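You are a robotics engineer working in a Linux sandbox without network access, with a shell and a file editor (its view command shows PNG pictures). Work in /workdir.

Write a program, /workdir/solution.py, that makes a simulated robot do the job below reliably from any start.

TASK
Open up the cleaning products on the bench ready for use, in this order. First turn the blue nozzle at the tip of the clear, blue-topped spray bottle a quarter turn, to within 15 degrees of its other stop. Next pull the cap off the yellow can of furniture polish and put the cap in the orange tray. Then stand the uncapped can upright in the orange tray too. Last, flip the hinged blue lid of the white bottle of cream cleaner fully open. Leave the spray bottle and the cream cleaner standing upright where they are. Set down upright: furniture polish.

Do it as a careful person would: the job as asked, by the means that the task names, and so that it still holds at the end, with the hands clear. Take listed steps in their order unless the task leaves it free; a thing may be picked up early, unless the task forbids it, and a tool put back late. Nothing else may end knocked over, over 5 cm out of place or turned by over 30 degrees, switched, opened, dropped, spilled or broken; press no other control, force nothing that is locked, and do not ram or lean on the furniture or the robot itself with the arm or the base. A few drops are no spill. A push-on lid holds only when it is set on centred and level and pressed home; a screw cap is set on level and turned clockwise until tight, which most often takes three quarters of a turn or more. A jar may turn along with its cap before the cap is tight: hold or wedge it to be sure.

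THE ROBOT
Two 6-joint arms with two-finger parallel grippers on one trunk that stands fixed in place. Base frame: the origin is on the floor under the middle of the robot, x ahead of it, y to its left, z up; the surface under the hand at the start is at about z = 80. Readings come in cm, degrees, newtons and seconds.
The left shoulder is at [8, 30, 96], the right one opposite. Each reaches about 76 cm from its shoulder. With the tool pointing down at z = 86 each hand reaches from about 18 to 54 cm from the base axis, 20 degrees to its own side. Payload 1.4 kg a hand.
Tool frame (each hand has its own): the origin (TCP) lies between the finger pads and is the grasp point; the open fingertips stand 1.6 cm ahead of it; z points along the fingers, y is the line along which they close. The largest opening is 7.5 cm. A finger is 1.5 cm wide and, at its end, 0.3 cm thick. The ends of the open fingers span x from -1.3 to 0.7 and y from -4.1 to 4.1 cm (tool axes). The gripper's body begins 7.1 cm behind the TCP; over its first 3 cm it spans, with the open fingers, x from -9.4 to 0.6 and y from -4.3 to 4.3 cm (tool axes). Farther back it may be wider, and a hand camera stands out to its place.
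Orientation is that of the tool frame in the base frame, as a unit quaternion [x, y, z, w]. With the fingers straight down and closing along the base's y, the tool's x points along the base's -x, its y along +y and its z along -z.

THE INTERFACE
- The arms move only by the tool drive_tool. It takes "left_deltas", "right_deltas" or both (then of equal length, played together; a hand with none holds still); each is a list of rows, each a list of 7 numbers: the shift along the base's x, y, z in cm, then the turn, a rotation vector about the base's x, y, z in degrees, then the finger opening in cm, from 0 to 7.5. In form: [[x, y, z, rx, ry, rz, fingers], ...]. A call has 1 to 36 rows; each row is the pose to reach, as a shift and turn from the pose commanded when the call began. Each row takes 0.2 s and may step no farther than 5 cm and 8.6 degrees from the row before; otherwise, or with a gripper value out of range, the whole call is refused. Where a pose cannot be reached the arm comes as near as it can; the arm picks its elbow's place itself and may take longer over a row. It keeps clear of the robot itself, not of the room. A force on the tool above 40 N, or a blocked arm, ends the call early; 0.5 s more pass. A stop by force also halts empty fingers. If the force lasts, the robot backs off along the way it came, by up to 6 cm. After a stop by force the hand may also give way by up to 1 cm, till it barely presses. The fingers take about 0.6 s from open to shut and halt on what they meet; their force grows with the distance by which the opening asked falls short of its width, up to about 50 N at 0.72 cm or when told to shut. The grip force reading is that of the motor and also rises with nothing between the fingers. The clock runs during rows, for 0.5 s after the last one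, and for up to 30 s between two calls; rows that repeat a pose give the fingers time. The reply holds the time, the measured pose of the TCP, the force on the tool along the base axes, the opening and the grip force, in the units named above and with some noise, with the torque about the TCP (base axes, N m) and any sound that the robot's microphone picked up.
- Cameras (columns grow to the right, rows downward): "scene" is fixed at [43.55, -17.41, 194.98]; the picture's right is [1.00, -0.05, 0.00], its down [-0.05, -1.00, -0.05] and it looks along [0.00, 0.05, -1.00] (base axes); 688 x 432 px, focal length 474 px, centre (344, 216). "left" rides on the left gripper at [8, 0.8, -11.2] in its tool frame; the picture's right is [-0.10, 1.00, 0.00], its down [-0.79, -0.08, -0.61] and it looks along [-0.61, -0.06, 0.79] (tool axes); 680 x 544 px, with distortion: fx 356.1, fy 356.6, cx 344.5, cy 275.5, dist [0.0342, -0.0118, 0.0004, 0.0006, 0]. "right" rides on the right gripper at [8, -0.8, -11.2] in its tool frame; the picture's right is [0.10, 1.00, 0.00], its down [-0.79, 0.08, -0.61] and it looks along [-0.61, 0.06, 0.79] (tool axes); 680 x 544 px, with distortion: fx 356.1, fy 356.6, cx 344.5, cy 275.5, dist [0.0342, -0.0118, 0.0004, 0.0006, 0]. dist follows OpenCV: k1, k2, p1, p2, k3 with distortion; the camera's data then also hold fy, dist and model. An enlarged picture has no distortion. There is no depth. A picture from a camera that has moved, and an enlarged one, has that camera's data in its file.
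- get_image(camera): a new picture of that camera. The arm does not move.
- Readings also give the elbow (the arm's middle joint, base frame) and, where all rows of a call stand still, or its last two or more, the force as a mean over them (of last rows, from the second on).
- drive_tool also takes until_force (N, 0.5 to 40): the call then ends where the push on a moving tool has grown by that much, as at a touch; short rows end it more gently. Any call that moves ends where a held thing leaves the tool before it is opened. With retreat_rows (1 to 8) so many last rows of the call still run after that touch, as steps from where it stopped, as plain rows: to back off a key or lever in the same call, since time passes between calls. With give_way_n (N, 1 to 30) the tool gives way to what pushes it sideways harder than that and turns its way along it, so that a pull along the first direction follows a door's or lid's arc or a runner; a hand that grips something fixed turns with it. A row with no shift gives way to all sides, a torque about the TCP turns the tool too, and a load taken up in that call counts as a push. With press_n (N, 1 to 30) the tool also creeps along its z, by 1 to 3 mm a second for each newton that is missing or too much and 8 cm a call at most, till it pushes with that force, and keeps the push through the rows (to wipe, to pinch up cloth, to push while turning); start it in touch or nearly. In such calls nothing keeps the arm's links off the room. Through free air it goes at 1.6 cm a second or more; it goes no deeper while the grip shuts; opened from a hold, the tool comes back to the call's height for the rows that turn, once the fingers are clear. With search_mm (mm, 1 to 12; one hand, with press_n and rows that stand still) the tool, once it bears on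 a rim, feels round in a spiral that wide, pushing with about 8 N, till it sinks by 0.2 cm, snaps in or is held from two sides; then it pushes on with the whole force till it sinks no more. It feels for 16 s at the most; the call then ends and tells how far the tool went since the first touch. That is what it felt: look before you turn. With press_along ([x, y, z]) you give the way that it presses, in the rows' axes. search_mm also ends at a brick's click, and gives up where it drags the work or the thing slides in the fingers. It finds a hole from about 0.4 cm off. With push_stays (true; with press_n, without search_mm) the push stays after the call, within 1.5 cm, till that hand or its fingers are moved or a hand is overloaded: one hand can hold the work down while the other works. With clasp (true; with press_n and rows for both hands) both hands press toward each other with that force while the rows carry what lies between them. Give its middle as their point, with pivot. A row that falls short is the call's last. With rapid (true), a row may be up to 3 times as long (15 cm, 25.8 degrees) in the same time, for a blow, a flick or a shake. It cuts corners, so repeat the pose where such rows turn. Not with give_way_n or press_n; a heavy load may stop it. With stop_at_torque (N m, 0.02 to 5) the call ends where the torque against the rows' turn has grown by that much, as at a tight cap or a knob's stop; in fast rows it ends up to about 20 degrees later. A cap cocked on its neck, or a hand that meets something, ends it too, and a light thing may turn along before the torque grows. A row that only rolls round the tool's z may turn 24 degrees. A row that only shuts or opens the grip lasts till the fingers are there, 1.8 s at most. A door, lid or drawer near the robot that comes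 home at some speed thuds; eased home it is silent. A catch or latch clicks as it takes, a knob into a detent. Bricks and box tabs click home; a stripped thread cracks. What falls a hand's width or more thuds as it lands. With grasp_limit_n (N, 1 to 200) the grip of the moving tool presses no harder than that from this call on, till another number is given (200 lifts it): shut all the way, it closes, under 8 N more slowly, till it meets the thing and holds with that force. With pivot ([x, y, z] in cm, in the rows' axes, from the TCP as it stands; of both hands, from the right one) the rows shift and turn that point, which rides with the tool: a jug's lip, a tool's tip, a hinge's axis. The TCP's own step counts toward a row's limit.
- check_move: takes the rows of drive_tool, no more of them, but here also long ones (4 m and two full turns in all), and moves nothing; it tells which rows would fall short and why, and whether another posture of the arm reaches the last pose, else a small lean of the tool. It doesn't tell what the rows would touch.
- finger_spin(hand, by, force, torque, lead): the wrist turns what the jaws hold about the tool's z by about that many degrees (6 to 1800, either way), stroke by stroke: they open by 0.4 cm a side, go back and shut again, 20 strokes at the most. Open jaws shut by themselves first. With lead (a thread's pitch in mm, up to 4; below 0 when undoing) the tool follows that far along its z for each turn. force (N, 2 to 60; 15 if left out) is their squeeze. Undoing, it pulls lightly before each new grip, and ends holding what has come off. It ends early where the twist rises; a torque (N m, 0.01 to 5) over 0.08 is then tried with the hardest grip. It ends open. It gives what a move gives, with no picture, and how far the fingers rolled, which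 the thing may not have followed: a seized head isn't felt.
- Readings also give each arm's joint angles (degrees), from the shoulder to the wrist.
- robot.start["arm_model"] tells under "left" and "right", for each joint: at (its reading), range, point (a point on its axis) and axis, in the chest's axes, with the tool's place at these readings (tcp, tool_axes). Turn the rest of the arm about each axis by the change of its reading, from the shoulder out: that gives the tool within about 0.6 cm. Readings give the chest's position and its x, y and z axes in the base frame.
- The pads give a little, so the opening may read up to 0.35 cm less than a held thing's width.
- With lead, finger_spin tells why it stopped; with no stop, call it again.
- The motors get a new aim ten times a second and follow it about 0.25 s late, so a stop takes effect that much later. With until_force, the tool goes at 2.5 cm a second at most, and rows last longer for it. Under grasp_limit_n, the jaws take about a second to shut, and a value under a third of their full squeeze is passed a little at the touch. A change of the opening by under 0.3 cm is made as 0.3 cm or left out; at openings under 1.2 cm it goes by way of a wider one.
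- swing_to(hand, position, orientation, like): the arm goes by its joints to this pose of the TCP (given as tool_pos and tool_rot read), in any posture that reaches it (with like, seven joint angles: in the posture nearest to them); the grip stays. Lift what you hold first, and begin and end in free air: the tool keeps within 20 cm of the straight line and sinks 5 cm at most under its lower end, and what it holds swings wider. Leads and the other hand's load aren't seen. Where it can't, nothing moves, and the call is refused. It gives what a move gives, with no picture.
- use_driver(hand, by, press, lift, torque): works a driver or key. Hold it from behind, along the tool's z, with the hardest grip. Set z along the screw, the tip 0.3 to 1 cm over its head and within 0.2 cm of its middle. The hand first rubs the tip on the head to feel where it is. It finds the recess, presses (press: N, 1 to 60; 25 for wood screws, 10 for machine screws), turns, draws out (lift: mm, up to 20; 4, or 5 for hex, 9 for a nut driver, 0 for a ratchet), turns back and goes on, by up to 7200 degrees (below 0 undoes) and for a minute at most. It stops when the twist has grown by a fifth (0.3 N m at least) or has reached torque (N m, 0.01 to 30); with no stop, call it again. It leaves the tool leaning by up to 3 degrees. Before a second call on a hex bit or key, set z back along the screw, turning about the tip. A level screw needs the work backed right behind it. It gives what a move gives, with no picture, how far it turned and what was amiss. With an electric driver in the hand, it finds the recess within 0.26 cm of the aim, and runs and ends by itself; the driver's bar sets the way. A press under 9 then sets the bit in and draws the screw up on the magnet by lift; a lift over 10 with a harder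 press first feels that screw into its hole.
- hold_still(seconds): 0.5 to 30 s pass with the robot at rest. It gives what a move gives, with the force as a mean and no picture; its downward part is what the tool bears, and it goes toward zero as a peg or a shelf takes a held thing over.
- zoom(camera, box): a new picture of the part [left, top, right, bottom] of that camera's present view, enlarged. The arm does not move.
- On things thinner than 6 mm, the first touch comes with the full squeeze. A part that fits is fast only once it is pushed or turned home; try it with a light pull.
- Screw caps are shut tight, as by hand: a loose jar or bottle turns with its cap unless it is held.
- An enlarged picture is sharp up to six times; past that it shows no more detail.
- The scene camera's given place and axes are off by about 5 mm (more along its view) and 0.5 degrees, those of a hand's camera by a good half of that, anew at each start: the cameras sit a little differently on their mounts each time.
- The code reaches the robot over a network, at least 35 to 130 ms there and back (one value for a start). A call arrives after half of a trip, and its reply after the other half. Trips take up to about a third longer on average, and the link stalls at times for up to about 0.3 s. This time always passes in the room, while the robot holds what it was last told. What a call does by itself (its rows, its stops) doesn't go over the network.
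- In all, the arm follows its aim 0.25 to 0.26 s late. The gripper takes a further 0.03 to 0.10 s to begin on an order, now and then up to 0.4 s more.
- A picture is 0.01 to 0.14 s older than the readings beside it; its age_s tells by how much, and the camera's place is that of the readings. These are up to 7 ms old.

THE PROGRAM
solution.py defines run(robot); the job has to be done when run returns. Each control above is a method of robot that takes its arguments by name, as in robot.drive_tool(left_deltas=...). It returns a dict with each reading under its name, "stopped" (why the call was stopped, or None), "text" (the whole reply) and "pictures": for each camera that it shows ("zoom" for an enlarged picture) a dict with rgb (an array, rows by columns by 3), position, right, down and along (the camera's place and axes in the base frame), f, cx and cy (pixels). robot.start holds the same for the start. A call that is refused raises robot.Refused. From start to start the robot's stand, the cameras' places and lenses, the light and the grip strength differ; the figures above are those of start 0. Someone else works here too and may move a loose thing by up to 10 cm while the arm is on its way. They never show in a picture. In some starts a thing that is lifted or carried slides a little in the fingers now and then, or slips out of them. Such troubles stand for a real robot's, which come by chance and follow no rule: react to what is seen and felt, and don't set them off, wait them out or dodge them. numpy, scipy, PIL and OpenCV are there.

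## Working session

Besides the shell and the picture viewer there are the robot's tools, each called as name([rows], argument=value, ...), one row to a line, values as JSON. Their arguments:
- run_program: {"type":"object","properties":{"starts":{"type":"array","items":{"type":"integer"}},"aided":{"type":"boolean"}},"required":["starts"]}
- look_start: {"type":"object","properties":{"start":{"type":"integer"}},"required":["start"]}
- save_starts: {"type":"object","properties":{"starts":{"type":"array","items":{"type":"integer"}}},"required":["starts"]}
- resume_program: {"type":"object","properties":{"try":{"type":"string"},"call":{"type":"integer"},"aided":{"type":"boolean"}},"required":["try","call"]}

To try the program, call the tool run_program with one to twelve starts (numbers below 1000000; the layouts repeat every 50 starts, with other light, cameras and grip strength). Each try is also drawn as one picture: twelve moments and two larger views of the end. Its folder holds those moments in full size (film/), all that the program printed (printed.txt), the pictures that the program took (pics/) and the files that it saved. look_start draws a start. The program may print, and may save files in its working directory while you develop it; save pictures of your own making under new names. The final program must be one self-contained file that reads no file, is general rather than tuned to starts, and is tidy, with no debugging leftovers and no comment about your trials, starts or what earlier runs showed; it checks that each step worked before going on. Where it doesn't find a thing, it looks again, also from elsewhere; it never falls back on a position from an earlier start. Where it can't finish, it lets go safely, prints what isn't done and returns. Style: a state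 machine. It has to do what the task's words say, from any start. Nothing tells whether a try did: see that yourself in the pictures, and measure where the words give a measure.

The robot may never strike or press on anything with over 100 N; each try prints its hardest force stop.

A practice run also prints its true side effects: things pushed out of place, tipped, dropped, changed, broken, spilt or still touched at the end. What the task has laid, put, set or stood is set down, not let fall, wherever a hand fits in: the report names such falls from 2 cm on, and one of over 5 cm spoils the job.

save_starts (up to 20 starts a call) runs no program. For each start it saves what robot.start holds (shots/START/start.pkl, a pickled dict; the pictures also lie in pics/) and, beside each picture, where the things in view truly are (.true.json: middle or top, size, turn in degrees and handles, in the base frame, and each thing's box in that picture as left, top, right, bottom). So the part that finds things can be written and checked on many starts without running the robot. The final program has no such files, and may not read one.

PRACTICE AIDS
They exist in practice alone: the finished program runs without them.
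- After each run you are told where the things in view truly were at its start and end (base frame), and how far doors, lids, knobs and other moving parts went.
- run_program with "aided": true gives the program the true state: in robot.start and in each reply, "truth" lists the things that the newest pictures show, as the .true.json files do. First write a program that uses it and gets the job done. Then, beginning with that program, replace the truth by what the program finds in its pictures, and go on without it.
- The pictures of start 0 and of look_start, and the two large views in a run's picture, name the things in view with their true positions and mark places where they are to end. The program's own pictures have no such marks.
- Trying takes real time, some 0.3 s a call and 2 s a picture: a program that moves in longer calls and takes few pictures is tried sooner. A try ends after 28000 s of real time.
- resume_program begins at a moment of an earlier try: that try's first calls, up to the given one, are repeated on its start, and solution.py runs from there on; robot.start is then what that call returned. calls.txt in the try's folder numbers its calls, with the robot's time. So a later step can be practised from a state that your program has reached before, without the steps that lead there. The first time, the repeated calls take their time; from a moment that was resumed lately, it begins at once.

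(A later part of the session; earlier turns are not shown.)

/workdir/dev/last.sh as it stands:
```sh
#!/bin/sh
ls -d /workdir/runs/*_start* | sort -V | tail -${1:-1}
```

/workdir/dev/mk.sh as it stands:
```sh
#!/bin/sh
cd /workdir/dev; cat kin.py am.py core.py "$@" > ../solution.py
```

```bash
cd /workdir; grep -v "^     cal\|settle [123] " $(dev/last.sh)/out.txt | cut -c1-150
```

```text
  fit0 SPRAY scene q 0.22 [ 54.17 -34.62 106.4   -0.     0.   117.03  -0.  ] d [ 0.04  0.22  0.   -0.    0.   -2.97 -0.  ]
  fit1 SPRAY scene q 0.91 [ 59.79  -9.52 106.4   -0.02   0.    89.97  -0.  ] d [ -0.02  -1.1    0.    -0.02   0.   -10.03  -0.  ]
  fit2 CAPPED_CAN scene q 0.60 [46.65  1.23 99.   -0.01  0.04 -0.    0.  ] d [ 0.06 -0.22  0.   -0.01  0.04 -0.    0.  ]
  fit3 FLIP_TOP scene q 0.95 [ 56.72 -39.18 100.99  -0.     0.    -0.    -0.  ] d [-0.02  0.12 -0.01 -0.    0.   -0.   -0.  ]
  fit4 TRAY scene q 0.95 [52.6  20.12 85.69  0.07 -0.03 -0.17  0.  ] d [ 0.02 -0.05  0.39  0.07 -0.03 -0.17  0.  ]
  fit5 SPRAY left q 0.94 [ 60.36  -9.8  105.78  -0.36   2.17  89.64  -0.  ] d [ 0.56 -0.28 -0.62 -0.36  2.17 -0.33 -0.  ]
nozzle 0.015469912564608279 0.8948370338884676
stroke 22 50 6
  fit6 SPRAY right q 0.73 [ 61.03  -9.51 104.75   0.93   2.93  90.85   0.02] d [ 1.16  0.04 -1.67  0.93  2.93  1.51 -0.  ]
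  settle 5 [-0.08 -0.07  0.19]
  fit7 SPRAY right q 0.96 [ 59.32  -9.8  106.79   0.46   0.86  90.6    0.02] d [-0.57 -0.28  0.38  0.46  0.86 -0.13  0.  ]
  fit8 SPRAY right q 0.97 [ 59.85  -9.59 106.54   0.2    0.29  90.59   0.02] d [-0.02 -0.06  0.1   0.2   0.29  0.09 -0.  ]
  settle 4 [0.08 0.06 0.04]
  fit9 SPRAY left q 0.91 [ 59.84  -9.46 106.42   0.03   0.14  89.24  44.02] d [-0.02  0.09  0.02  0.03  0.14 -1.28 -0.  ]
nozzle 43.05764097667142 0.7551106717392285
   T noz=[60.0, -9.5, 106.4]/43.5 trig=[60.0, -9.5, 102.8]/-0.0 spr=[60.0, -14.9, 90.7]/0
stroke 22 50 6.057640976671422
  fit10 SPRAY right q 0.81 [ 59.79  -9.42 106.48   0.25  -0.15  90.1   43.06] d [-0.06  0.04  0.07  0.25 -0.15  0.87 -0.  ]
  fit11 SPRAY right q 0.97 [ 59.92  -9.52 106.24   0.02   0.29  90.2   43.06] d [ 0.13 -0.09 -0.2   0.02  0.29  0.08 -0.  ]
  fit12 SPRAY right q 0.95 [ 59.8   -9.3  106.46   0.04   0.27  90.54  43.06] d [-0.09  0.22  0.14  0.04  0.27  0.34 -0.  ]
  settle 4 [0.09 0.03 0.05]
  fit13 SPRAY left q 0.90 [ 59.44  -9.42 106.41  -0.01   0.02  92.12  87.  ] d [-0.37 -0.1   0.01 -0.01  0.02  1.5  -0.  ]
nozzle 86.28720060130844 0.8838497742911282
   T noz=[59.6, -9.5, 106.4]/86.7 trig=[59.6, -9.4, 102.8]/-0.0 spr=[59.8, -14.9, 90.7]/0
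  fit14 SPRAY scene q 0.22 [ 54.16 -34.62 106.4   -0.     0.   117.09  86.29] d [ 0.04  0.21  0.   -0.    0.   -2.91 -0.  ]
  fit15 SPRAY scene q 0.91 [ 59.35  -9.37 106.4   -0.02   0.01  92.77  86.29] d [-0.11 -0.55  0.   -0.02  0.01 -7.23 -0.  ]
  fit16 CAPPED_CAN scene q 0.59 [46.65  1.23 99.   -0.01  0.04 -0.    0.  ] d [ 0.06 -0.22  0.   -0.01  0.04 -0.    0.  ]
  fit17 FLIP_TOP scene q 0.95 [ 56.72 -39.18 100.99  -0.     0.    -0.    -0.  ] d [-0.02  0.13 -0.01 -0.    0.   -0.   -0.  ]
  fit18 TRAY scene q 0.95 [52.6  20.12 85.69  0.07 -0.02 -0.16  0.  ] d [ 0.03 -0.05  0.39  0.07 -0.02 -0.16  0.  ]
{10: np.float64(1.839195920115415), 20: np.float64(1.8394292040864997), 30: np.float64(1.8395690739848618), 40: np.float64(1.8396079184102945), 50: np
  fit19 CAPPED_CAN left q 0.84 [46.93  1.1  98.62 -0.62 -0.21 -0.09  0.  ] d [ 0.28 -0.13 -0.38 -0.62 -0.21 -0.09  0.  ]
  fit20 CAPPED_CAN right q 0.67 [46.4   1.52 99.12  0.15  0.08  0.22  0.  ] d [-0.43  0.36  0.34  0.15  0.08  0.    0.  ]
  fit21 CAPPED_CAN right q 0.59 [46.6   1.23 99.21  0.16  0.27  0.19  0.  ] d [ 0.06 -0.19  0.1   0.16  0.27  0.05  0.  ]
  fit22 CAPPED_CAN right q 0.57 [46.61  1.13 99.25  0.22  0.08  0.14  0.  ] d [ 0.01 -0.14  0.07  0.22  0.08  0.02  0.  ]
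  fit23 CAPPED_CAN left q 0.86 [46.56  1.38 98.85 -0.18 -0.19 -0.09  0.  ] d [-0.05  0.21 -0.15 -0.18 -0.19 -0.15  0.  ]
  fit24 CAPPED_CAN left q 0.81 [46.68  1.31 98.97 -0.07 -0.12  0.06  0.  ] d [ 0.1  -0.04  0.07 -0.07 -0.12  0.    0.  ]
  fit25 CAPPED_CAN left q 0.79 [46.75  1.32 99.2  -0.26 -0.07  0.02  0.  ] d [ 0.08  0.01  0.24 -0.26 -0.07 -0.09  0.  ]
3.0 [0.11 0.09 0.08] [-0.07  0.05 -0.06] [-4.0, 2.8, -4.8] 5.53
4.0 [0.15 0.15 0.09] [-0.05  0.01 -0.1 ] [-1.2, -0.4, -4.3] 5.53
5.0 [0.1  0.05 0.12] [-0.04 -0.02 -0.12] [-3.0, 1.1, -5.8] 5.53
6.0 [0.07 0.   0.13] [-0.08  0.01 -0.16] [-2.1, 1.5, -7.9] 5.53
7.0 [0.12 0.05 0.17] [-0.1   0.   -0.19] [5.1, -2.6, -5.3] 5.53
8.0 [0.11 0.   0.17] [-0.1  -0.01 -0.19] [-1.3, 0.9, -8.4] 5.53
9.0 [ 0.09 -0.04  0.23] [-0.1   0.   -0.19] [-1.0, 1.9, -10.2] 5.53
10.0 [0.17 0.04 0.28] [-0.1  -0.01 -0.18] [6.3, -3.8, -4.6] 5.53
11.0 [ 0.16 -0.01  0.27] [-0.09  0.   -0.18] [-3.7, 1.2, -12.2] 5.53
  SAID ['heard: pop']
12.0 [ 2.52 -1.73  7.37] [-0.06 -0.04 -0.2 ] [-0.1, 0.6, -2.2] 5.53
   T can=[46.9, 1.0, 89.8]/0 cap=[49.5, -0.9, 106.3]/14
   T can=[46.9, 1.0, 89.8]/0 cap=[46.6, 0.9, 105.6]/4
set cap [47.6138498  24.13889198 80.4       ] -70.34683471511316 2.35
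   T can=[46.9, 1.1, 89.8]/0 cap=[47.6, 24.0, 89.8]/4
down 80.88 [0.8, -0.8, 1.6]
down 80.76 [0.1, 0.5, 4.5]
   T can=[46.9, 1.1, 89.8]/0 cap=[47.9, 24.0, 83.2]/5
   T can=[46.9, 1.1, 89.8]/0 cap=[48.0, 23.9, 83.0]/0
set can [45.58817423 15.14463612 80.4       ] 55.35864269785554 2.5
lead [-0.1  -1.81 -1.49 -3.64 -0.25 -0.05] [ 0.   -0.35 -0.29 -1.26 -0.02  0.  ]
   T can=[46.9, 1.0, 96.9]/0 cap=[48.0, 23.9, 83.0]/0
   T can=[46.0, 15.1, 96.7]/1 cap=[48.0, 23.9, 83.0]/0
down 81.0 [-0.9, -1.1, 0.3]
down 80.98 [-0.5, 1.1, -0.7]
   T can=[45.9, 15.1, 90.2]/1 cap=[48.0, 23.9, 83.0]/0
   T can=[46.0, 15.2, 90.1]/0 cap=[48.0, 23.9, 83.0]/0
   T can=[46.0, 15.2, 90.1]/0 cap=[48.0, 23.9, 83.0]/0
```

```bash
cd /workdir/src; ls -la; cat mk.sh; cat a_geo.py b_vis.py
```

```text
total 112
drwxr-xr-x 2 agent agent  4096 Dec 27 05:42 .
drwxr-xr-x 9 agent agent  4096 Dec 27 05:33 ..
-rw-r--r-- 1 agent agent  5188 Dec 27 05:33 a_geo.py
-rw-r--r-- 1 agent agent 10529 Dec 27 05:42 b_vis.py
-rw-r--r-- 1 agent agent  3788 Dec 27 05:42 c_things.py
-rw-r--r-- 1 agent agent 10973 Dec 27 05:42 d_arm.py
-rw-r--r-- 1 agent agent  6765 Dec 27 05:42 e_bench.py
-rw-r--r-- 1 agent agent 11325 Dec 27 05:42 f_job.py
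-rwxr-xr-x 1 agent agent   189 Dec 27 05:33 mk.sh
-rw-r--r-- 1 agent agent   467 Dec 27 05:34 off.py
-rw-r--r-- 1 agent agent   936 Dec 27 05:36 refit.py
-rw-r--r-- 1 agent agent   770 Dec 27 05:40 t1.py
-rw-r--r-- 1 agent agent   557 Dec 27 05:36 t2.py
-rw-r--r-- 1 agent agent  2286 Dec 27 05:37 t3.py
-rw-r--r-- 1 agent agent  1615 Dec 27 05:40 t4.py
-rw-r--r-- 1 agent agent   582 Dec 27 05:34 x0.py
-rw-r--r-- 1 agent agent  1835 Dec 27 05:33 x1.py
-rw-r--r-- 1 agent agent  1676 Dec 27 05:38 x2.py
-rw-r--r-- 1 agent agent   269 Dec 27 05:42 x3.py
-rw-r--r-- 1 agent agent  2891 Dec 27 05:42 z_dev.py
#!/bin/sh
cd /workdir/src; cat a_geo.py b_vis.py c_things.py d_arm.py e_bench.py "$@" > ../solution.py; python3 -m pyflakes ../solution.py 2>/dev/null; python3 -m py_compile ../solution.py
"""Open a spray bottle's nozzle, a can of polish and a cream cleaner's flip lid.

Things are found in the scene camera and measured again with the camera of the hand that
works on them, by fitting their outlines. Each measurement also calibrates that arm's joints.
Lengths are in cm, angles in degrees and forces in newtons, all in the base frame.
"""
import itertools

import cv2
import numpy as np
from scipy.linalg import block_diag
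from scipy.optimize import least_squares
from scipy.spatial import ConvexHull
from scipy.spatial.distance import cdist
from scipy.spatial.transform import Rotation

BENCH = 80.0
UP = np.array([0.0, 0.0, 1.0])


class Trouble(Exception):
    """A step did not go as planned."""


# ---------------------------------------------------------------- geometry

def turn(vector):
    """Rotation matrix of a rotation vector."""
    return Rotation.from_rotvec(np.array(vector, float), degrees=True).as_matrix()


def turn_of(matrix):
    """Rotation vector of a rotation matrix."""
    return Rotation.from_matrix(matrix).as_rotvec(degrees=True)


def unit(vector):
    return np.asarray(vector, float) / np.linalg.norm(vector)


def bearing(vector):
    return np.degrees(np.arctan2(vector[1], vector[0]))


def tool(yaw, pitch, roll=0.0):
    """Tool axes for fingers that point toward yaw and pitch below level; at roll 0 the jaws are level."""
    return turn([0, 0, yaw]) @ turn([0, 90 + pitch, 0]) @ turn([0, 0, roll])


def ring(radius, z, count=48):
    angles = np.arange(count) * 2 * np.pi / count
    return np.c_[radius * np.cos(angles), radius * np.sin(angles), np.full(count, z)]


def lathe(*profile):
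    return np.vstack([ring(radius, z) for radius, z in profile])


def block(xs, ys, zs):
    return np.array(list(itertools.product(xs, ys, zs)), float)


def slab(profile, half_width):
    return np.array([[x, y, z] for x, z in profile for y in (-half_width, half_width)], float)


def rounded(half_x, half_y, corner, z):
    """Outline of a level rectangle with round corners."""
    arc = ring(corner, z, 16) @ turn([0, 0, 11.25]).T
    return arc + np.sign(arc) * [half_x - corner, half_y - corner, 0]


def beads(*knots):
    """Overlapping spheres (x, y, z, radius) along a chain of such spheres."""
    knots = np.array(knots, float)
    runs = [np.linspace(a, b, 2 + int(np.linalg.norm((b - a)[:3]) / max(0.6, 0.4 * (a[3] + b[3]))))
            for a, b in zip(knots, knots[1:])]
    return np.vstack(runs or [knots])


def moved(spheres, position, axes):
    return np.c_[spheres[:, :3] @ axes.T + position, spheres[:, 3]]


def gap(first, second):
    """Least distance between two sets of spheres."""
    return (cdist(first[:, :3], second[:, :3]) - first[:, 3:] - second[:, 3]).min()


class Chain:
    """Kinematics of one arm."""
    BENT_ELBOW = 14.0

    def __init__(self, model, chest):
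        self.used = [i for i, axis in enumerate(model['axis']) if np.linalg.norm(axis) > 0.5]
        self.at = np.array(model['at'])[self.used]
        self.low, self.high = np.array(model['range'])[self.used].T
        self.low[2] = self.BENT_ELBOW
        self.points = np.array(model['point'])[self.used] + chest
        self.axes = np.array([unit(model['axis'][i]) for i in self.used])
        self.tcp = np.array(model['tcp']) + chest
        self.tool_axes = Rotation.from_matrix(np.array(model['tool_axes']).T).as_matrix()

    def links(self, joints):
        """Tool position, tool axes, and a point on and the direction of each joint's axis."""
        axes, shift, points, directions = np.eye(3), np.zeros(3), [], []
        for point, axis, step in zip(self.points, self.axes, turn(self.axes * (joints - self.at)[:, None])):
            points.append(axes @ point + shift)
            directions.append(axes @ axis)
            shift = shift + axes @ (point - step @ point)
            axes = axes @ step
        return axes @ self.tcp + shift, axes @ self.tool_axes, np.array(points), np.array(directions)

    def pose(self, joints):
        return self.links(joints)[:2]

    def jacobian(self, joints, point=None):
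        """Shift of a point that rides with the tool, and the tool's turn, per degree of each joint."""
        tcp, _, points, directions = self.links(joints)
        return np.vstack([np.radians(np.cross(directions, (tcp if point is None else point) - points)).T, directions.T])

    def solve(self, position, axes, joints):
        """Joint angles for a pose, from a first guess, and by how much they miss it."""
        weights = np.array([1, 1, 1, 0.35, 0.35, 0.35])
        for _ in range(30):
            now, now_axes = self.pose(joints)
            error = np.r_[position - now, turn_of(axes @ now_axes.T)] * weights
            if np.linalg.norm(error) < 0.005:
                break
            slope = self.jacobian(joints) * weights[:, None]
            step = np.linalg.solve(slope.T @ slope + 1.5e-4 * np.eye(6), slope.T @ error)
            joints = np.clip(joints + step * min(1, 25 / np.abs(step).max()), self.low - 8, self.high + 8)
        return joints, np.linalg.norm(error)

    def margin(self, joints):
        return min((joints - self.low).min(), (self.high - joints).min())


# ---------------------------------------------------------------- pictures

class View:
    """A picture with its camera's place, and the solids known to stand in front of things."""

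    def __init__(self, picture):
        self.rgb = picture['rgb']
        self.axes = np.array([picture['right'], picture['down'], picture['along']], float)
        self.origin = np.array(picture['position'], float)
        self.focal = np.array([picture['f'], picture.get('fy', picture['f'])], float)
        self.centre = np.array([picture['cx'], picture['cy']], float)
        self.size = np.array(self.rgb.shape[1::-1], float)
        self.screens = []

    def carry(self, old, new):
        """Move the camera along with a frame that goes from one pose to another."""
        change = new[1] @ old[1].T
        self.origin = new[0] + change @ (self.origin - old[0])
        self.axes = self.axes @ change.T
        return self

    def pixel(self, points):
        local = (np.asarray(points) - self.origin) @ self.axes.T
        return self.centre + self.focal * local[..., :2] / np.maximum(local[..., 2:], 1.0)

    def ray(self, pixels):
        flat = (np.asarray(pixels, float) - self.centre) / self.focal
        return np.concatenate([flat, np.ones(flat.shape[:-1] + (1,))], -1) @ self.axes

    def depth(self, point):
        return (point - self.origin) @ self.axes[2]

    def scale(self, point):
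        return self.focal[0] / self.depth(point)

    def at_height(self, pixels, z):
        rays = self.ray(pixels)
        return self.origin + rays * (z - self.origin[2]) / rays[..., 2:]

    def box(self, points, spare):
        """Zoom box that shows these points, with so many cm to spare around them."""
        pixels = self.pixel(points)
        low, high = pixels.min(0), pixels.max(0)
        half = (high - low) / 2 + spare * self.scale(np.mean(points, 0))
        half = self.size * np.clip((half / self.size).max(), 1 / 12, 1 / 2)
        middle = np.clip((low + high) / 2, half, self.size - half)
        return [int(edge) for edge in (*(middle - half), *(middle + half))]

    def tint(self, colour):
        """How strongly each pixel shows a colour, and where it does so clearly."""
        r, g, b = cv2.GaussianBlur(self.rgb.astype(np.float32), (0, 0), 1.0).transpose(2, 0, 1)
        if colour == 'blue':
            score = b - g
            return score, (score > 0.28 * b + 4) & (b > 1.15 * r)
        if colour == 'yellow':
            score = np.minimum(r, 1.3 * g) - b
            return score, (score > 0.42 * r + 6) & (g > 0.58 * r) & (g < 1.05 * r)
        score = r - (g + b) / 2
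        return score, (score > 0.42 * r + 6) & (g < 0.56 * r)


def patches(mask, least):
    """Pixel coordinates of each connected patch of a mask, largest first."""
    _, labels, stats, _ = cv2.connectedComponentsWithStats(mask.astype(np.uint8))
    order = 1 + np.argsort(-stats[1:, cv2.CC_STAT_AREA])
    return [np.argwhere(labels == k)[:, ::-1] + 0.5 for k in order if stats[k, cv2.CC_STAT_AREA] >= least]


def pierces(solid, eye, points, reach):
    """Which sight lines meet a convex solid before reach times their way to the points."""
    planes = ConvexHull(solid).equations
    slopes = (points - eye) @ planes[:, :3].T
    shares = -(planes[:, :3] @ eye + planes[:, 3]) / np.where(np.abs(slopes) < 1e-9, 1e-9, slopes)
    enter = np.where(slopes < 0, shares, -np.inf).max(1)
    leave = np.where(slopes < 0, np.inf, shares).min(1)
    return (enter < leave) & (leave > 0) & (enter < reach)


def find_edges(score, pixels, normals, span):
    """Offset along each normal to where the colour ends, and that edge's strength."""
    steps = np.arange(-span - 3, span + 4, dtype=np.float32)
    probes = (pixels[:, None] - 0.5 + normals[:, None] * steps[:, None]).astype(np.float32)
    profile = cv2.remap(score, probes[..., 0], probes[..., 1], cv2.INTER_LINEAR, borderMode=cv2.BORDER_REPLICATE)
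    drop, steps = np.maximum(profile[:, :-2] - profile[:, 2:], 0), steps[1:-1]
    near = (drop * np.exp(-0.5 * (steps / span) ** 2))[:, 2:-2].argmax(1)[:, None] + np.arange(5)
    weights = np.take_along_axis(drop, near, 1) ** 2 + 1e-6
    return (weights * steps[near]).sum(1) / weights.sum(1), np.sqrt(weights.max(1))


class Shape:
    """A thing's coloured convex parts and the uncoloured ones that may cover them.

    A state is (x, y, z, lean about x, lean about y, yaw, angle of the moving part).
    """

    def __init__(self, colour, parts, covers=(), moving=(), hinge=((0, 0, 0), (0, 0, 1)),
                 seams=False, reach=0.5, enough=0.6):
        self.colour, self.parts, self.covers, self.moving = colour, list(parts), list(covers), list(moving)
        self.pivot, self.axis = np.array(hinge, float)
        self.seams = seams      # whether a line shows where one part lies before another
        self.reach = reach      # how far from the outline edges are first looked for
        self.enough = enough    # the share of the outline that has to fit

    @staticmethod
    def axes(state):
        return turn([state[3], state[4], 0]) @ turn([0, 0, state[5]])

    def placed(self, state):
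        """The parts and the covers in the base frame."""
        axes, swing = self.axes(state), turn(self.axis * state[6])
        parts = [(part - self.pivot) @ swing.T + self.pivot for part in self.moving] + self.parts
        return [p @ axes.T + state[:3] for p in parts], [c @ axes.T + state[:3] for c in self.covers]

    def points(self, state):
        return np.vstack(self.placed(state)[0])

    def contour(self, view, state):
        """Samples of the visible outline: the two vertices each lies between, its share, its normal."""
        parts, covers = self.placed(state)
        samples, base = [], 0
        for k, part in enumerate(parts):
            corners = view.pixel(part)
            a = ConvexHull(corners).vertices
            b = np.roll(a, -1)
            sides = corners[b] - corners[a]
            lengths = np.linalg.norm(sides, axis=1)
            ends = np.r_[0, np.cumsum(lengths)]
            along = np.arange(2, ends[-1], max(4, ends[-1] / 300))
            i = np.searchsorted(ends, along) - 1
            shares = ((along - ends[i]) / lengths[i])[:, None]
            normals = sides[i, ::-1] * [1, -1] / lengths[i, None]
            spots = part[a[i]] + shares * (part[b[i]] - part[a[i]])
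            pixels, outward = view.pixel(spots), 0.08 * normals @ view.axes[:2]
            seen = ((pixels > 4) & (pixels < view.size - 4)).all(1)
            for other in parts[:k] + parts[k + 1:]:
                seen &= ~pierces(other, view.origin, spots + outward, 1 if self.seams else np.inf)
            for other in covers + view.screens:
                seen &= ~pierces(other, view.origin, spots - outward, 1)
            samples.append(np.c_[base + a[i], base + b[i], shares, normals][seen])
            base += len(part)
        samples = np.vstack(samples)
        return samples[:, 0].astype(int), samples[:, 1].astype(int), samples[:, 2:3], samples[:, 3:]

    def search(self, view, mask, guesses, radius):
        """Slide each guess's silhouette over the mask; the matches and their states, best first."""
        shrink = min(1.0, 10 / view.scale(guesses[0][:3]))
        image = cv2.resize(mask.astype(np.float32), None, fx=shrink, fy=shrink, interpolation=cv2.INTER_AREA)
        found = []
        for guess in guesses:
            outlines = [view.pixel(part) * shrink for part in self.placed(guess)[0]]
            low, high = np.floor(np.vstack(outlines).min(0)) - 6, np.ceil(np.vstack(outlines).max(0)) + 6
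            inside = np.zeros((high - low).astype(int)[::-1], np.uint8)
            for outline in outlines:
                cv2.fillConvexPoly(inside, cv2.convexHull(((outline - low - 0.5) * 16).astype(np.int32)), 1, shift=4)
            rim = cv2.dilate(inside, np.ones((9, 9))) - inside
            pattern = (inside / inside.sum() - 0.8 * rim / rim.sum()).astype(np.float32)
            pad = max(pattern.shape)
            match = cv2.matchTemplate(np.pad(image, pad), pattern, cv2.TM_CCORR)
            shifts = (np.indices(match.shape)[::-1].transpose(1, 2, 0) - pad - low) / shrink
            match = match - 0.15 * (shifts ** 2).sum(2) / (radius * view.scale(guess[:3])) ** 2
            best = np.unravel_index(match.argmax(), match.shape)
            place = view.origin + view.ray(view.pixel(guess[:3]) + shifts[best]) * view.depth(guess[:3])
            found.append((match[best], np.r_[place, guess[3:]]))
        return sorted(found, key=lambda item: -item[0])

    def refine(self, view, score, state, prior, spread):
        """Pull the outline onto the picture's edges: the state, the share that fits, its covariance."""
        stiffness = np.diag(1 / np.asarray(spread, float) ** 2)
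        for reach in np.geomspace(self.reach, 0.09, 7):
            a, b, shares, normals = self.contour(view, state)
            if len(a) < 20 or view.depth(state[:3]) < 6:
                return state, 0.0, None

            def pixels(trial):
                points = self.points(trial)
                return view.pixel(points[a] + shares * (points[b] - points[a]))

            now, span = pixels(state), max(3, int(reach * view.scale(state[:3])))
            offsets, strength = find_edges(score, now, normals, span)
            trust = np.minimum(1, strength / max(4.0, np.median(strength))) ** 2
            slope = np.array([((pixels(state + e) - now) * normals).sum(1) * 100 for e in np.eye(7) * 0.01]).T
            step = np.zeros(7)
            for width in (1, 0.6, 0.4, 0.3, 0.25):
                weights = trust / (1 + ((offsets - slope @ step) / (width * span)) ** 2) ** 2 / 8
                information = slope.T @ (slope * weights[:, None]) + stiffness
                step = np.linalg.solve(information, slope.T @ (weights * offsets) + stiffness @ (prior - state))
            state = state + step
        misses = (offsets - slope @ step) / max(1.2, 0.05 * view.scale(state[:3]))
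        return state, np.mean(np.exp(-0.5 * misses ** 2) * (trust > 0.1)), np.linalg.inv(information)

    def fit(self, view, guesses, radius, spread):
        """The best fit that grows out of these guesses; spread is the doubt about the first of them."""
        score, mask = view.tint(self.colour)
        starts = [guesses[0]] + [state for _, state in self.search(view, mask, guesses, radius)[:3]]
        return max((self.refine(view, score, state, guesses[0], spread) for state in starts), key=lambda fit: fit[1])
```

```bash
cd /workdir/src; cat c_things.py d_arm.py
```

```text
# ---------------------------------------------------------------- the things

SPRAY_AXIS = np.array([-5.4, 0, 0])
CAN_RADIUS = 2.85
LID_HINGE = np.array([2.0, 0, -0.3])

NOZZLE = np.vstack([rounded(0.75, 0.75, 0.47, -0.9), rounded(0.63, 0.63, 0.43, 0.83), rounded(0.56, 0.56, 0.38, 0.91),
                    block((-0.67, 0.67), (-0.35, 0.35), [0.79]), block((-0.35, 0.35), (-0.67, 0.67), [0.79])])[:, [2, 0, 1]]
SPRAY = Shape(
    'blue', moving=[NOZZLE], hinge=((0, 0, 0), (-1, 0, 0)),
    parts=[slab([(-1.14, -1.24), (-0.19, -2.66), (-0.81, -3.79), (-2.34, -3.1), (-2.38, -2.0)], 0.52),
           slab([(-0.19, -2.66), (1.0, -3.81), (-0.02, -4.35), (-0.81, -3.79)], 0.52),
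           slab([(1.0, -3.81), (1.96, -4.73), (1.45, -5.39), (-0.02, -4.35)], 0.52),
           slab([(1.96, -4.73), (3.98, -6.1), (3.74, -6.51), (1.45, -5.39)], 0.52),
           lathe((1.7, -6.46), (1.7, -4.79), (1.58, -4.64)) + SPRAY_AXIS],
    covers=[slab([(-0.88, 0.8), (-0.88, -1.3), (-2.4, -2.05), (-4.2, -2.9), (-7, -2.7), (-8.3, -0.8), (-4, 0.85)], 1.0),
            lathe((1.6, -4.66), (1.35, -2.8)) + SPRAY_AXIS])
NOZZLE_ALONE = Shape('blue', [], SPRAY.covers, moving=[NOZZLE], hinge=((0, 0, 0), (-1, 0, 0)), reach=0.2)
CAP_SHELL = lathe((2.84, -2.63), (2.76, 2.18), (2.68, 2.45), (2.4, 2.55), (1.2, 2.6))
CAN_WALL = lathe((2.78, -18.4), (2.78, -2.98))
CAPPED_CAN = Shape('yellow', [CAP_SHELL, CAN_WALL], seams=True, reach=1.3, enough=0.42)
OPEN_CAN = Shape('yellow', [CAN_WALL], covers=[lathe((2.7, -2.95), (1.7, -1.3), (0.7, 0.5))], reach=1.3, enough=0.42)
CAP = Shape('yellow', [CAP_SHELL])
FLIP_TOP = Shape('blue', [lathe((2.0, -1.93), (2.0, -0.5))], hinge=(LID_HINGE, (0, 1, 0)),
                 moving=[lathe((1.98, -0.45), (1.98, 0.28), (1.92, 0.41), (1.78, 0.47)),
                         block((-2.35, -1.7), (-0.73, 0.73), (-0.33, -0.06))])
TRAY = Shape('orange', [np.vstack([rounded(13.5, 11.3, 2.2, 0), rounded(13.5, 11.3, 2.2, -0.6), rounded(11.7, 9.5, 2, -5.2)])])

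SPRAY_BULK = np.vstack([beads((-5.4, 0, -23, 4), (-5.4, 0, -16, 4), (-5.4, 0, -10, 2.2), (-5.4, 0, -3, 1.7)),
                        beads((-10, 0, -0.8, 0.8), (-7, 0, -0.7, 1.3), (-1.9, 0, -0.2, 1.1), (0, 0, 0, 0.9)),
                        beads((-1.4, 0, -2.7, 1), (1.7, 0, -5.05, 0.6), (3.8, 0, -6.3, 0.5))])
CAN_BULK = beads((0, 0, -17, CAN_RADIUS), (0, 0, -2.3, CAN_RADIUS))
CAP_BULK = np.vstack([beads((0, 0, 0, CAN_RADIUS)), np.c_[ring(1.85, 1.6, 8), np.ones(8)]])
CREAM_BULK = np.vstack([beads((0, y, -19, 2.4), (0, y, -7, 2.4), (0, 0, -1.3, 2)) for y in (-1.7, 1.7)])
TRAY_BULK = np.vstack([beads(*[(*corner, 0.8) for corner in np.vstack([wall, wall[:1]])])
                       for wall in (rounded(12.8, 10.6, 2, -0.8)[::2], rounded(12.2, 10, 2, -3)[::2])])


class Thing:
    """What is known of one thing: its shape, the room it takes and where it was last seen."""

    def __init__(self, name, shape, bulk, height, patch, yaws):
        self.name, self.shape, self.bulk = name, shape, bulk
        self.height = height      # of its origin, when it stands on the bench
        self.patch = patch        # least and greatest area of its colour from above, in cm2
        self.yaws = yaws          # headings worth trying when looking for it
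        self.state = self.anchor = None

    @property
    def place(self):
        return self.state[:3].copy()

    @property
    def axes(self):
        return Shape.axes(self.state)

    def spheres(self):
        return moved(self.bulk, self.place, self.axes)

    def put(self, state, doubt=0.3):
        """Take it to stand upright here; sightings from now on calibrate the arms against that."""
        self.state = np.r_[state[:2], self.height, 0, 0, state[5:]]
        self.anchor = (*self.state[:6], doubt, doubt, 0.25, 0.3, 0.3, 5 * doubt)


# ---------------------------------------------------------------- the arms

PALM_BULK = np.vstack([beads((x, -3.1, -8.6, 1.5), (x, 3.1, -8.6, 1.5)) for x in (-8, -5.6, -3.2, -0.8)]
                      + [beads((-4.45, 0, -11.5, 3.3), (-4.45, 0, -19, 3.3), (-9, 0, -16.5, 3.6)),
                         beads((0, 0, -11.5, 1.3), (6, 0, -12, 1.3), (8.3, 0, -12, 2.3))])
FINGER_BULK = np.vstack([beads((tip, 0.25, 1.35, 0.25), (waist, 0.4, -1.8, 0.4), (root, 1.1, -6.6, 1.1))
                         for tip, waist, root in ((0.45, 0.3, -0.4), (0, -1.4, -4.4), (-0.4, -3.2, -8.4))])
FINGER_SOLID = np.vstack([block((0.85, -0.7), (-0.15, 0.5), [1.8]), block((0.85, -9.4), (-0.15, 2.3), [-7.1])])
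PALM_SOLID = np.vstack([block((0.6, -9.4), (-4.3, 4.3), (-7.1, -10)), block((-1.5, -12), (-3, 3), [-22])])
WIDE_OPEN = 7.5


class Arm:
    """One arm, steered in the base frame as the scene camera sees it."""
    DRAG = np.array([0.2, 0.55, 0.55, 0.4, 0.3, 0.25])       # how far friction holds each joint back
    STIFFNESS = np.array([80.0, 80, 80, 10, 10, 10])         # N m per radian
    PLAY = np.array([0.15, 0.15, 0.15, 0.6, 0.6, 0.6])       # what joint offsets leave unexplained

    def __init__(self, rig, side):
        self.rig, self.side = rig, side
        start = rig.robot.start
        self.model, self.chest = start['arm_model'][side], np.array(start['chest position'])
        self.nominal = self.chain = Chain(self.model, self.chest)
        self.offset = np.zeros(6)      # true minus read joint angles
        self.shift = np.zeros(2)       # where the scene camera has the robot's base
        self.mount = np.zeros(3)       # the camera's error of place, in its own axes
        self.rub = np.zeros(6)         # the way each joint last moved
        self.sightings = {}
        self.opening = WIDE_OPEN
        self.load = np.empty((0, 4))   # spheres of what it holds, in the tool frame
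        self.command = self.motors()
        self.lens = View(start['pictures'][side]), self.read_pose()

    def reading(self, name):
        return self.rig.readings[f'{self.side}_{name}']

    def read_pose(self):
        return np.array(self.reading('tool_pos')), Rotation.from_quat(self.reading('tool_rot')).as_matrix()

    def motors(self):
        return self.nominal.solve(*self.read_pose(), np.array(self.reading('joint angles'))[self.chain.used])[0]

    def joints(self):
        return self.motors() + self.offset

    def pose(self):
        return self.chain.pose(self.joints())

    def solve(self, position, axes, guess=None):
        """Joint angles for a pose and their margin to the limits, below zero if out of reach."""
        joints, miss = self.chain.solve(position, axes, np.array([0.0, 20, 90, 0, 90, 0]) if guess is None else guess)
        return joints, self.chain.margin(joints - self.offset) if miss < 0.1 else -1 - miss

    def spheres(self, joints, opening=None, fingers=True):
        position, axes, points, _ = self.chain.links(joints)
        finger = FINGER_BULK + [0, (self.opening if opening is None else opening) / 2, 0, 0]
        hand = np.vstack([PALM_BULK, self.load] + [finger, finger * [1, -1, 1, 1]] * fingers)
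        return np.vstack([moved(hand, position, axes), beads(*np.c_[points[2:5], [4, 3.6, 3.6]])])

    def solids(self):
        """The two fingers and the palm as convex solids."""
        position, axes = self.pose()
        finger = FINGER_SOLID + [0, self.reading('gripper_width') / 2, 0]
        return [solid @ axes.T + position for solid in (finger, finger * [1, -1, 1], PALM_SOLID)]

    def flex(self, force, joints=None):
        """How far the command has to lead the joints for the tool to exert a force."""
        slope = self.chain.jacobian(self.joints() if joints is None else joints)[:3]
        return np.degrees(np.degrees(slope.T @ force) / 100 / self.STIFFNESS)

    def lead(self, path):
        """Commands that take the joints along a path, allowing for their present load and for friction."""
        now = self.joints()
        ahead, commands = self.command - now, []
        for joints in path:
            rub = np.clip(self.rub + (joints - now) / 0.15, -1, 1)
            ahead = ahead + self.DRAG * (rub - self.rub)
            self.rub, now = rub, joints
            commands.append(joints + ahead)
        return commands

    def trace(self, poses):
        """Joint angles along these poses, from where the arm is."""
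        path = [self.joints()]
        for position, axes in poses:
            joints, margin = self.solve(position, axes, path[-1])
            if margin < 0:
                raise Trouble(f'the {self.side} arm does not reach that far')
            path.append(joints)
        return path[1:]

    def follow(self, poses, **options):
        self.rig.drive({self: self.lead(self.trace(poses))}, **options)

    def line(self, position, axes=None, step=2.0, **options):
        """Go straight to a pose, so many cm a row."""
        start, start_axes = self.pose()
        swing = np.zeros(3) if axes is None else turn_of(axes @ start_axes.T)
        rows = 1 + int(max(np.linalg.norm(position - start) / step, np.linalg.norm(swing) / (2.5 * step)))
        self.follow([(start + (position - start) * t, turn(swing * t) @ start_axes)
                     for t in np.arange(1, rows + 1) / rows], **options)

    def settle(self, position, axes, within=0.15, step=2.0):
        """Go to a pose through free air and work off what friction leaves."""
        for _ in range(5):
            self.line(position, axes, step)
            if np.linalg.norm(self.pose()[0] - position) < within:
                break

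    def exert(self, force, rows=1):
        """Stay in place against what the hand touches, and push with just this force."""
        self.rub = np.zeros(6)
        self.rig.drive({self: np.linspace(self.command, self.motors() + self.flex(force), rows + 1)[1:]})

    def grip(self, opening, rows=3, **options):
        """Move the fingers alone; returns the opening they come to."""
        self.opening = opening
        self.rig.drive({self: [self.command] * rows}, **options)
        return self.reading('gripper_width')

    def zoom(self, box):
        view = self.rig.picture(self.side, box)
        view.origin = view.origin + self.mount @ view.axes
        return view.carry(self.read_pose(), self.pose())

    def look(self, points, spare):
        """An enlarged picture of these points."""
        lens, pose = self.lens
        self.lens = lens.carry(pose, self.pose()), self.pose()
        return self.zoom(lens.box(points, spare))

    def align_camera(self):
        """Correct the camera's place by where it shows the open fingertips."""
        view = self.zoom([215, 130, 475, 338])
        position, axes = self.pose()
        tips = np.array([[0.55, -3.92, 1.55], [0.55, 3.92, 1.55]]) @ axes.T + position
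        brightness, seen = cv2.GaussianBlur(view.rgb.max(2).astype(np.float32), (0, 0), 1), []
        for column, row in view.pixel(tips).astype(int):
            corner = np.maximum([column - 70, row - 70], 0)
            window = brightness[corner[1]:corner[1] + 170, corner[0]:corner[0] + 140]
            dark = patches(window < (np.median(window[:20]) + np.percentile(window, 8)) / 2, 100)
            if not dark:
                return False
            seen.append(corner + dark[0][dark[0][:, 1] <= dark[0][:, 1].min() + 6].mean(0))
        fit = least_squares(lambda shift: (view.pixel(tips - shift @ view.axes) - seen).ravel(), np.zeros(3))
        if np.abs(fit.x).max() > 0.9 or np.abs(fit.fun).max() > 9:
            return False
        self.mount = self.mount + fit.x
        return True

    def calibrate(self, thing, state, covariance):
        """Fit joint offsets and base shift to all sightings so far; returns this one as they now place it."""
        known = np.r_[self.offset, self.shift]
        slope = np.c_[self.chain.jacobian(self.joints(), state[:3]), np.eye(6, 2)]
        error = slope @ known - (state[:6] - thing.anchor[:6])
        self.sightings.setdefault(thing.anchor, []).append((slope, error, covariance[:6, :6] + np.diag(self.PLAY ** 2)))
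        information, pull = np.diag(np.r_[np.full(6, 2.5), 1.0, 1.0] ** -2), np.zeros(8)
        for anchor, group in self.sightings.items():
            slopes, errors, covariances = zip(*group)
            noise = np.kron(np.ones((len(group),) * 2), np.diag(np.square(anchor[6:]))) + block_diag(*covariances)
            weighted = np.linalg.solve(noise, np.vstack(slopes)).T
            information += weighted @ np.vstack(slopes)
            pull += weighted @ np.hstack(errors)
        fitted = np.linalg.solve(information, pull)
        self.offset, self.shift = fitted[:6], fitted[6:]
        self.chain = Chain(self.model, self.chest + [*self.shift, 0])
        return state + np.r_[slope @ (fitted - known), 0]


class Rig:
    """The robot: its latest readings, its two arms and its cameras."""

    def __init__(self, robot):
        self.robot, self.readings = robot, robot.start
        self.left, self.right = Arm(self, 'left'), Arm(self, 'right')
        self.arms = self.left, self.right

    def picture(self, camera, box=None):
        reply = self.robot.get_image(camera=camera) if box is None else self.robot.zoom(camera=camera, box=box)
        if 'left_tool_pos' in reply:
            self.readings = reply
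        view = View(reply['pictures'][camera if box is None else 'zoom'])
        view.screens = self.left.solids() + self.right.solids()
        return view

    def drive(self, commands, **options):
        """Play lists of joint commands, one row each, split further where a step would be too long."""
        arms = list(commands)
        stretch = 3 if options.get('rapid') else 1
        rows = [np.array([arm.command for arm in arms])]
        for goal in np.stack([commands[arm] for arm in arms], 1):
            pairs = [(arm.nominal.pose(a), arm.nominal.pose(b)) for arm, a, b in zip(arms, rows[-1], goal)]
            size = max(max(np.linalg.norm(a[0] - b[0]) / 4.2, np.linalg.norm(turn_of(a[1] @ b[1].T)) / 7.2) for a, b in pairs)
            rows += list(np.linspace(rows[-1], goal, 2 + int(size / stretch))[1:])
        for first in range(1, len(rows), 36):
            batch, deltas = np.array(rows[first:first + 36]), {}
            for k, arm in enumerate(arms):
                start, start_axes = arm.nominal.pose(arm.command)
                deltas[f'{arm.side}_deltas'] = [np.r_[position - start, turn_of(axes @ start_axes.T), arm.opening].tolist()
                                                for position, axes in map(arm.nominal.pose, batch[:, k])]
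            self.readings = self.robot.drive_tool(**deltas, **options)
            stopped = self.readings['stopped']
            for k, arm in enumerate(arms):
                arm.command = arm.motors() if stopped else batch[-1, k]
            if stopped:
                raise Trouble(f'a move was stopped: {stopped}')
```

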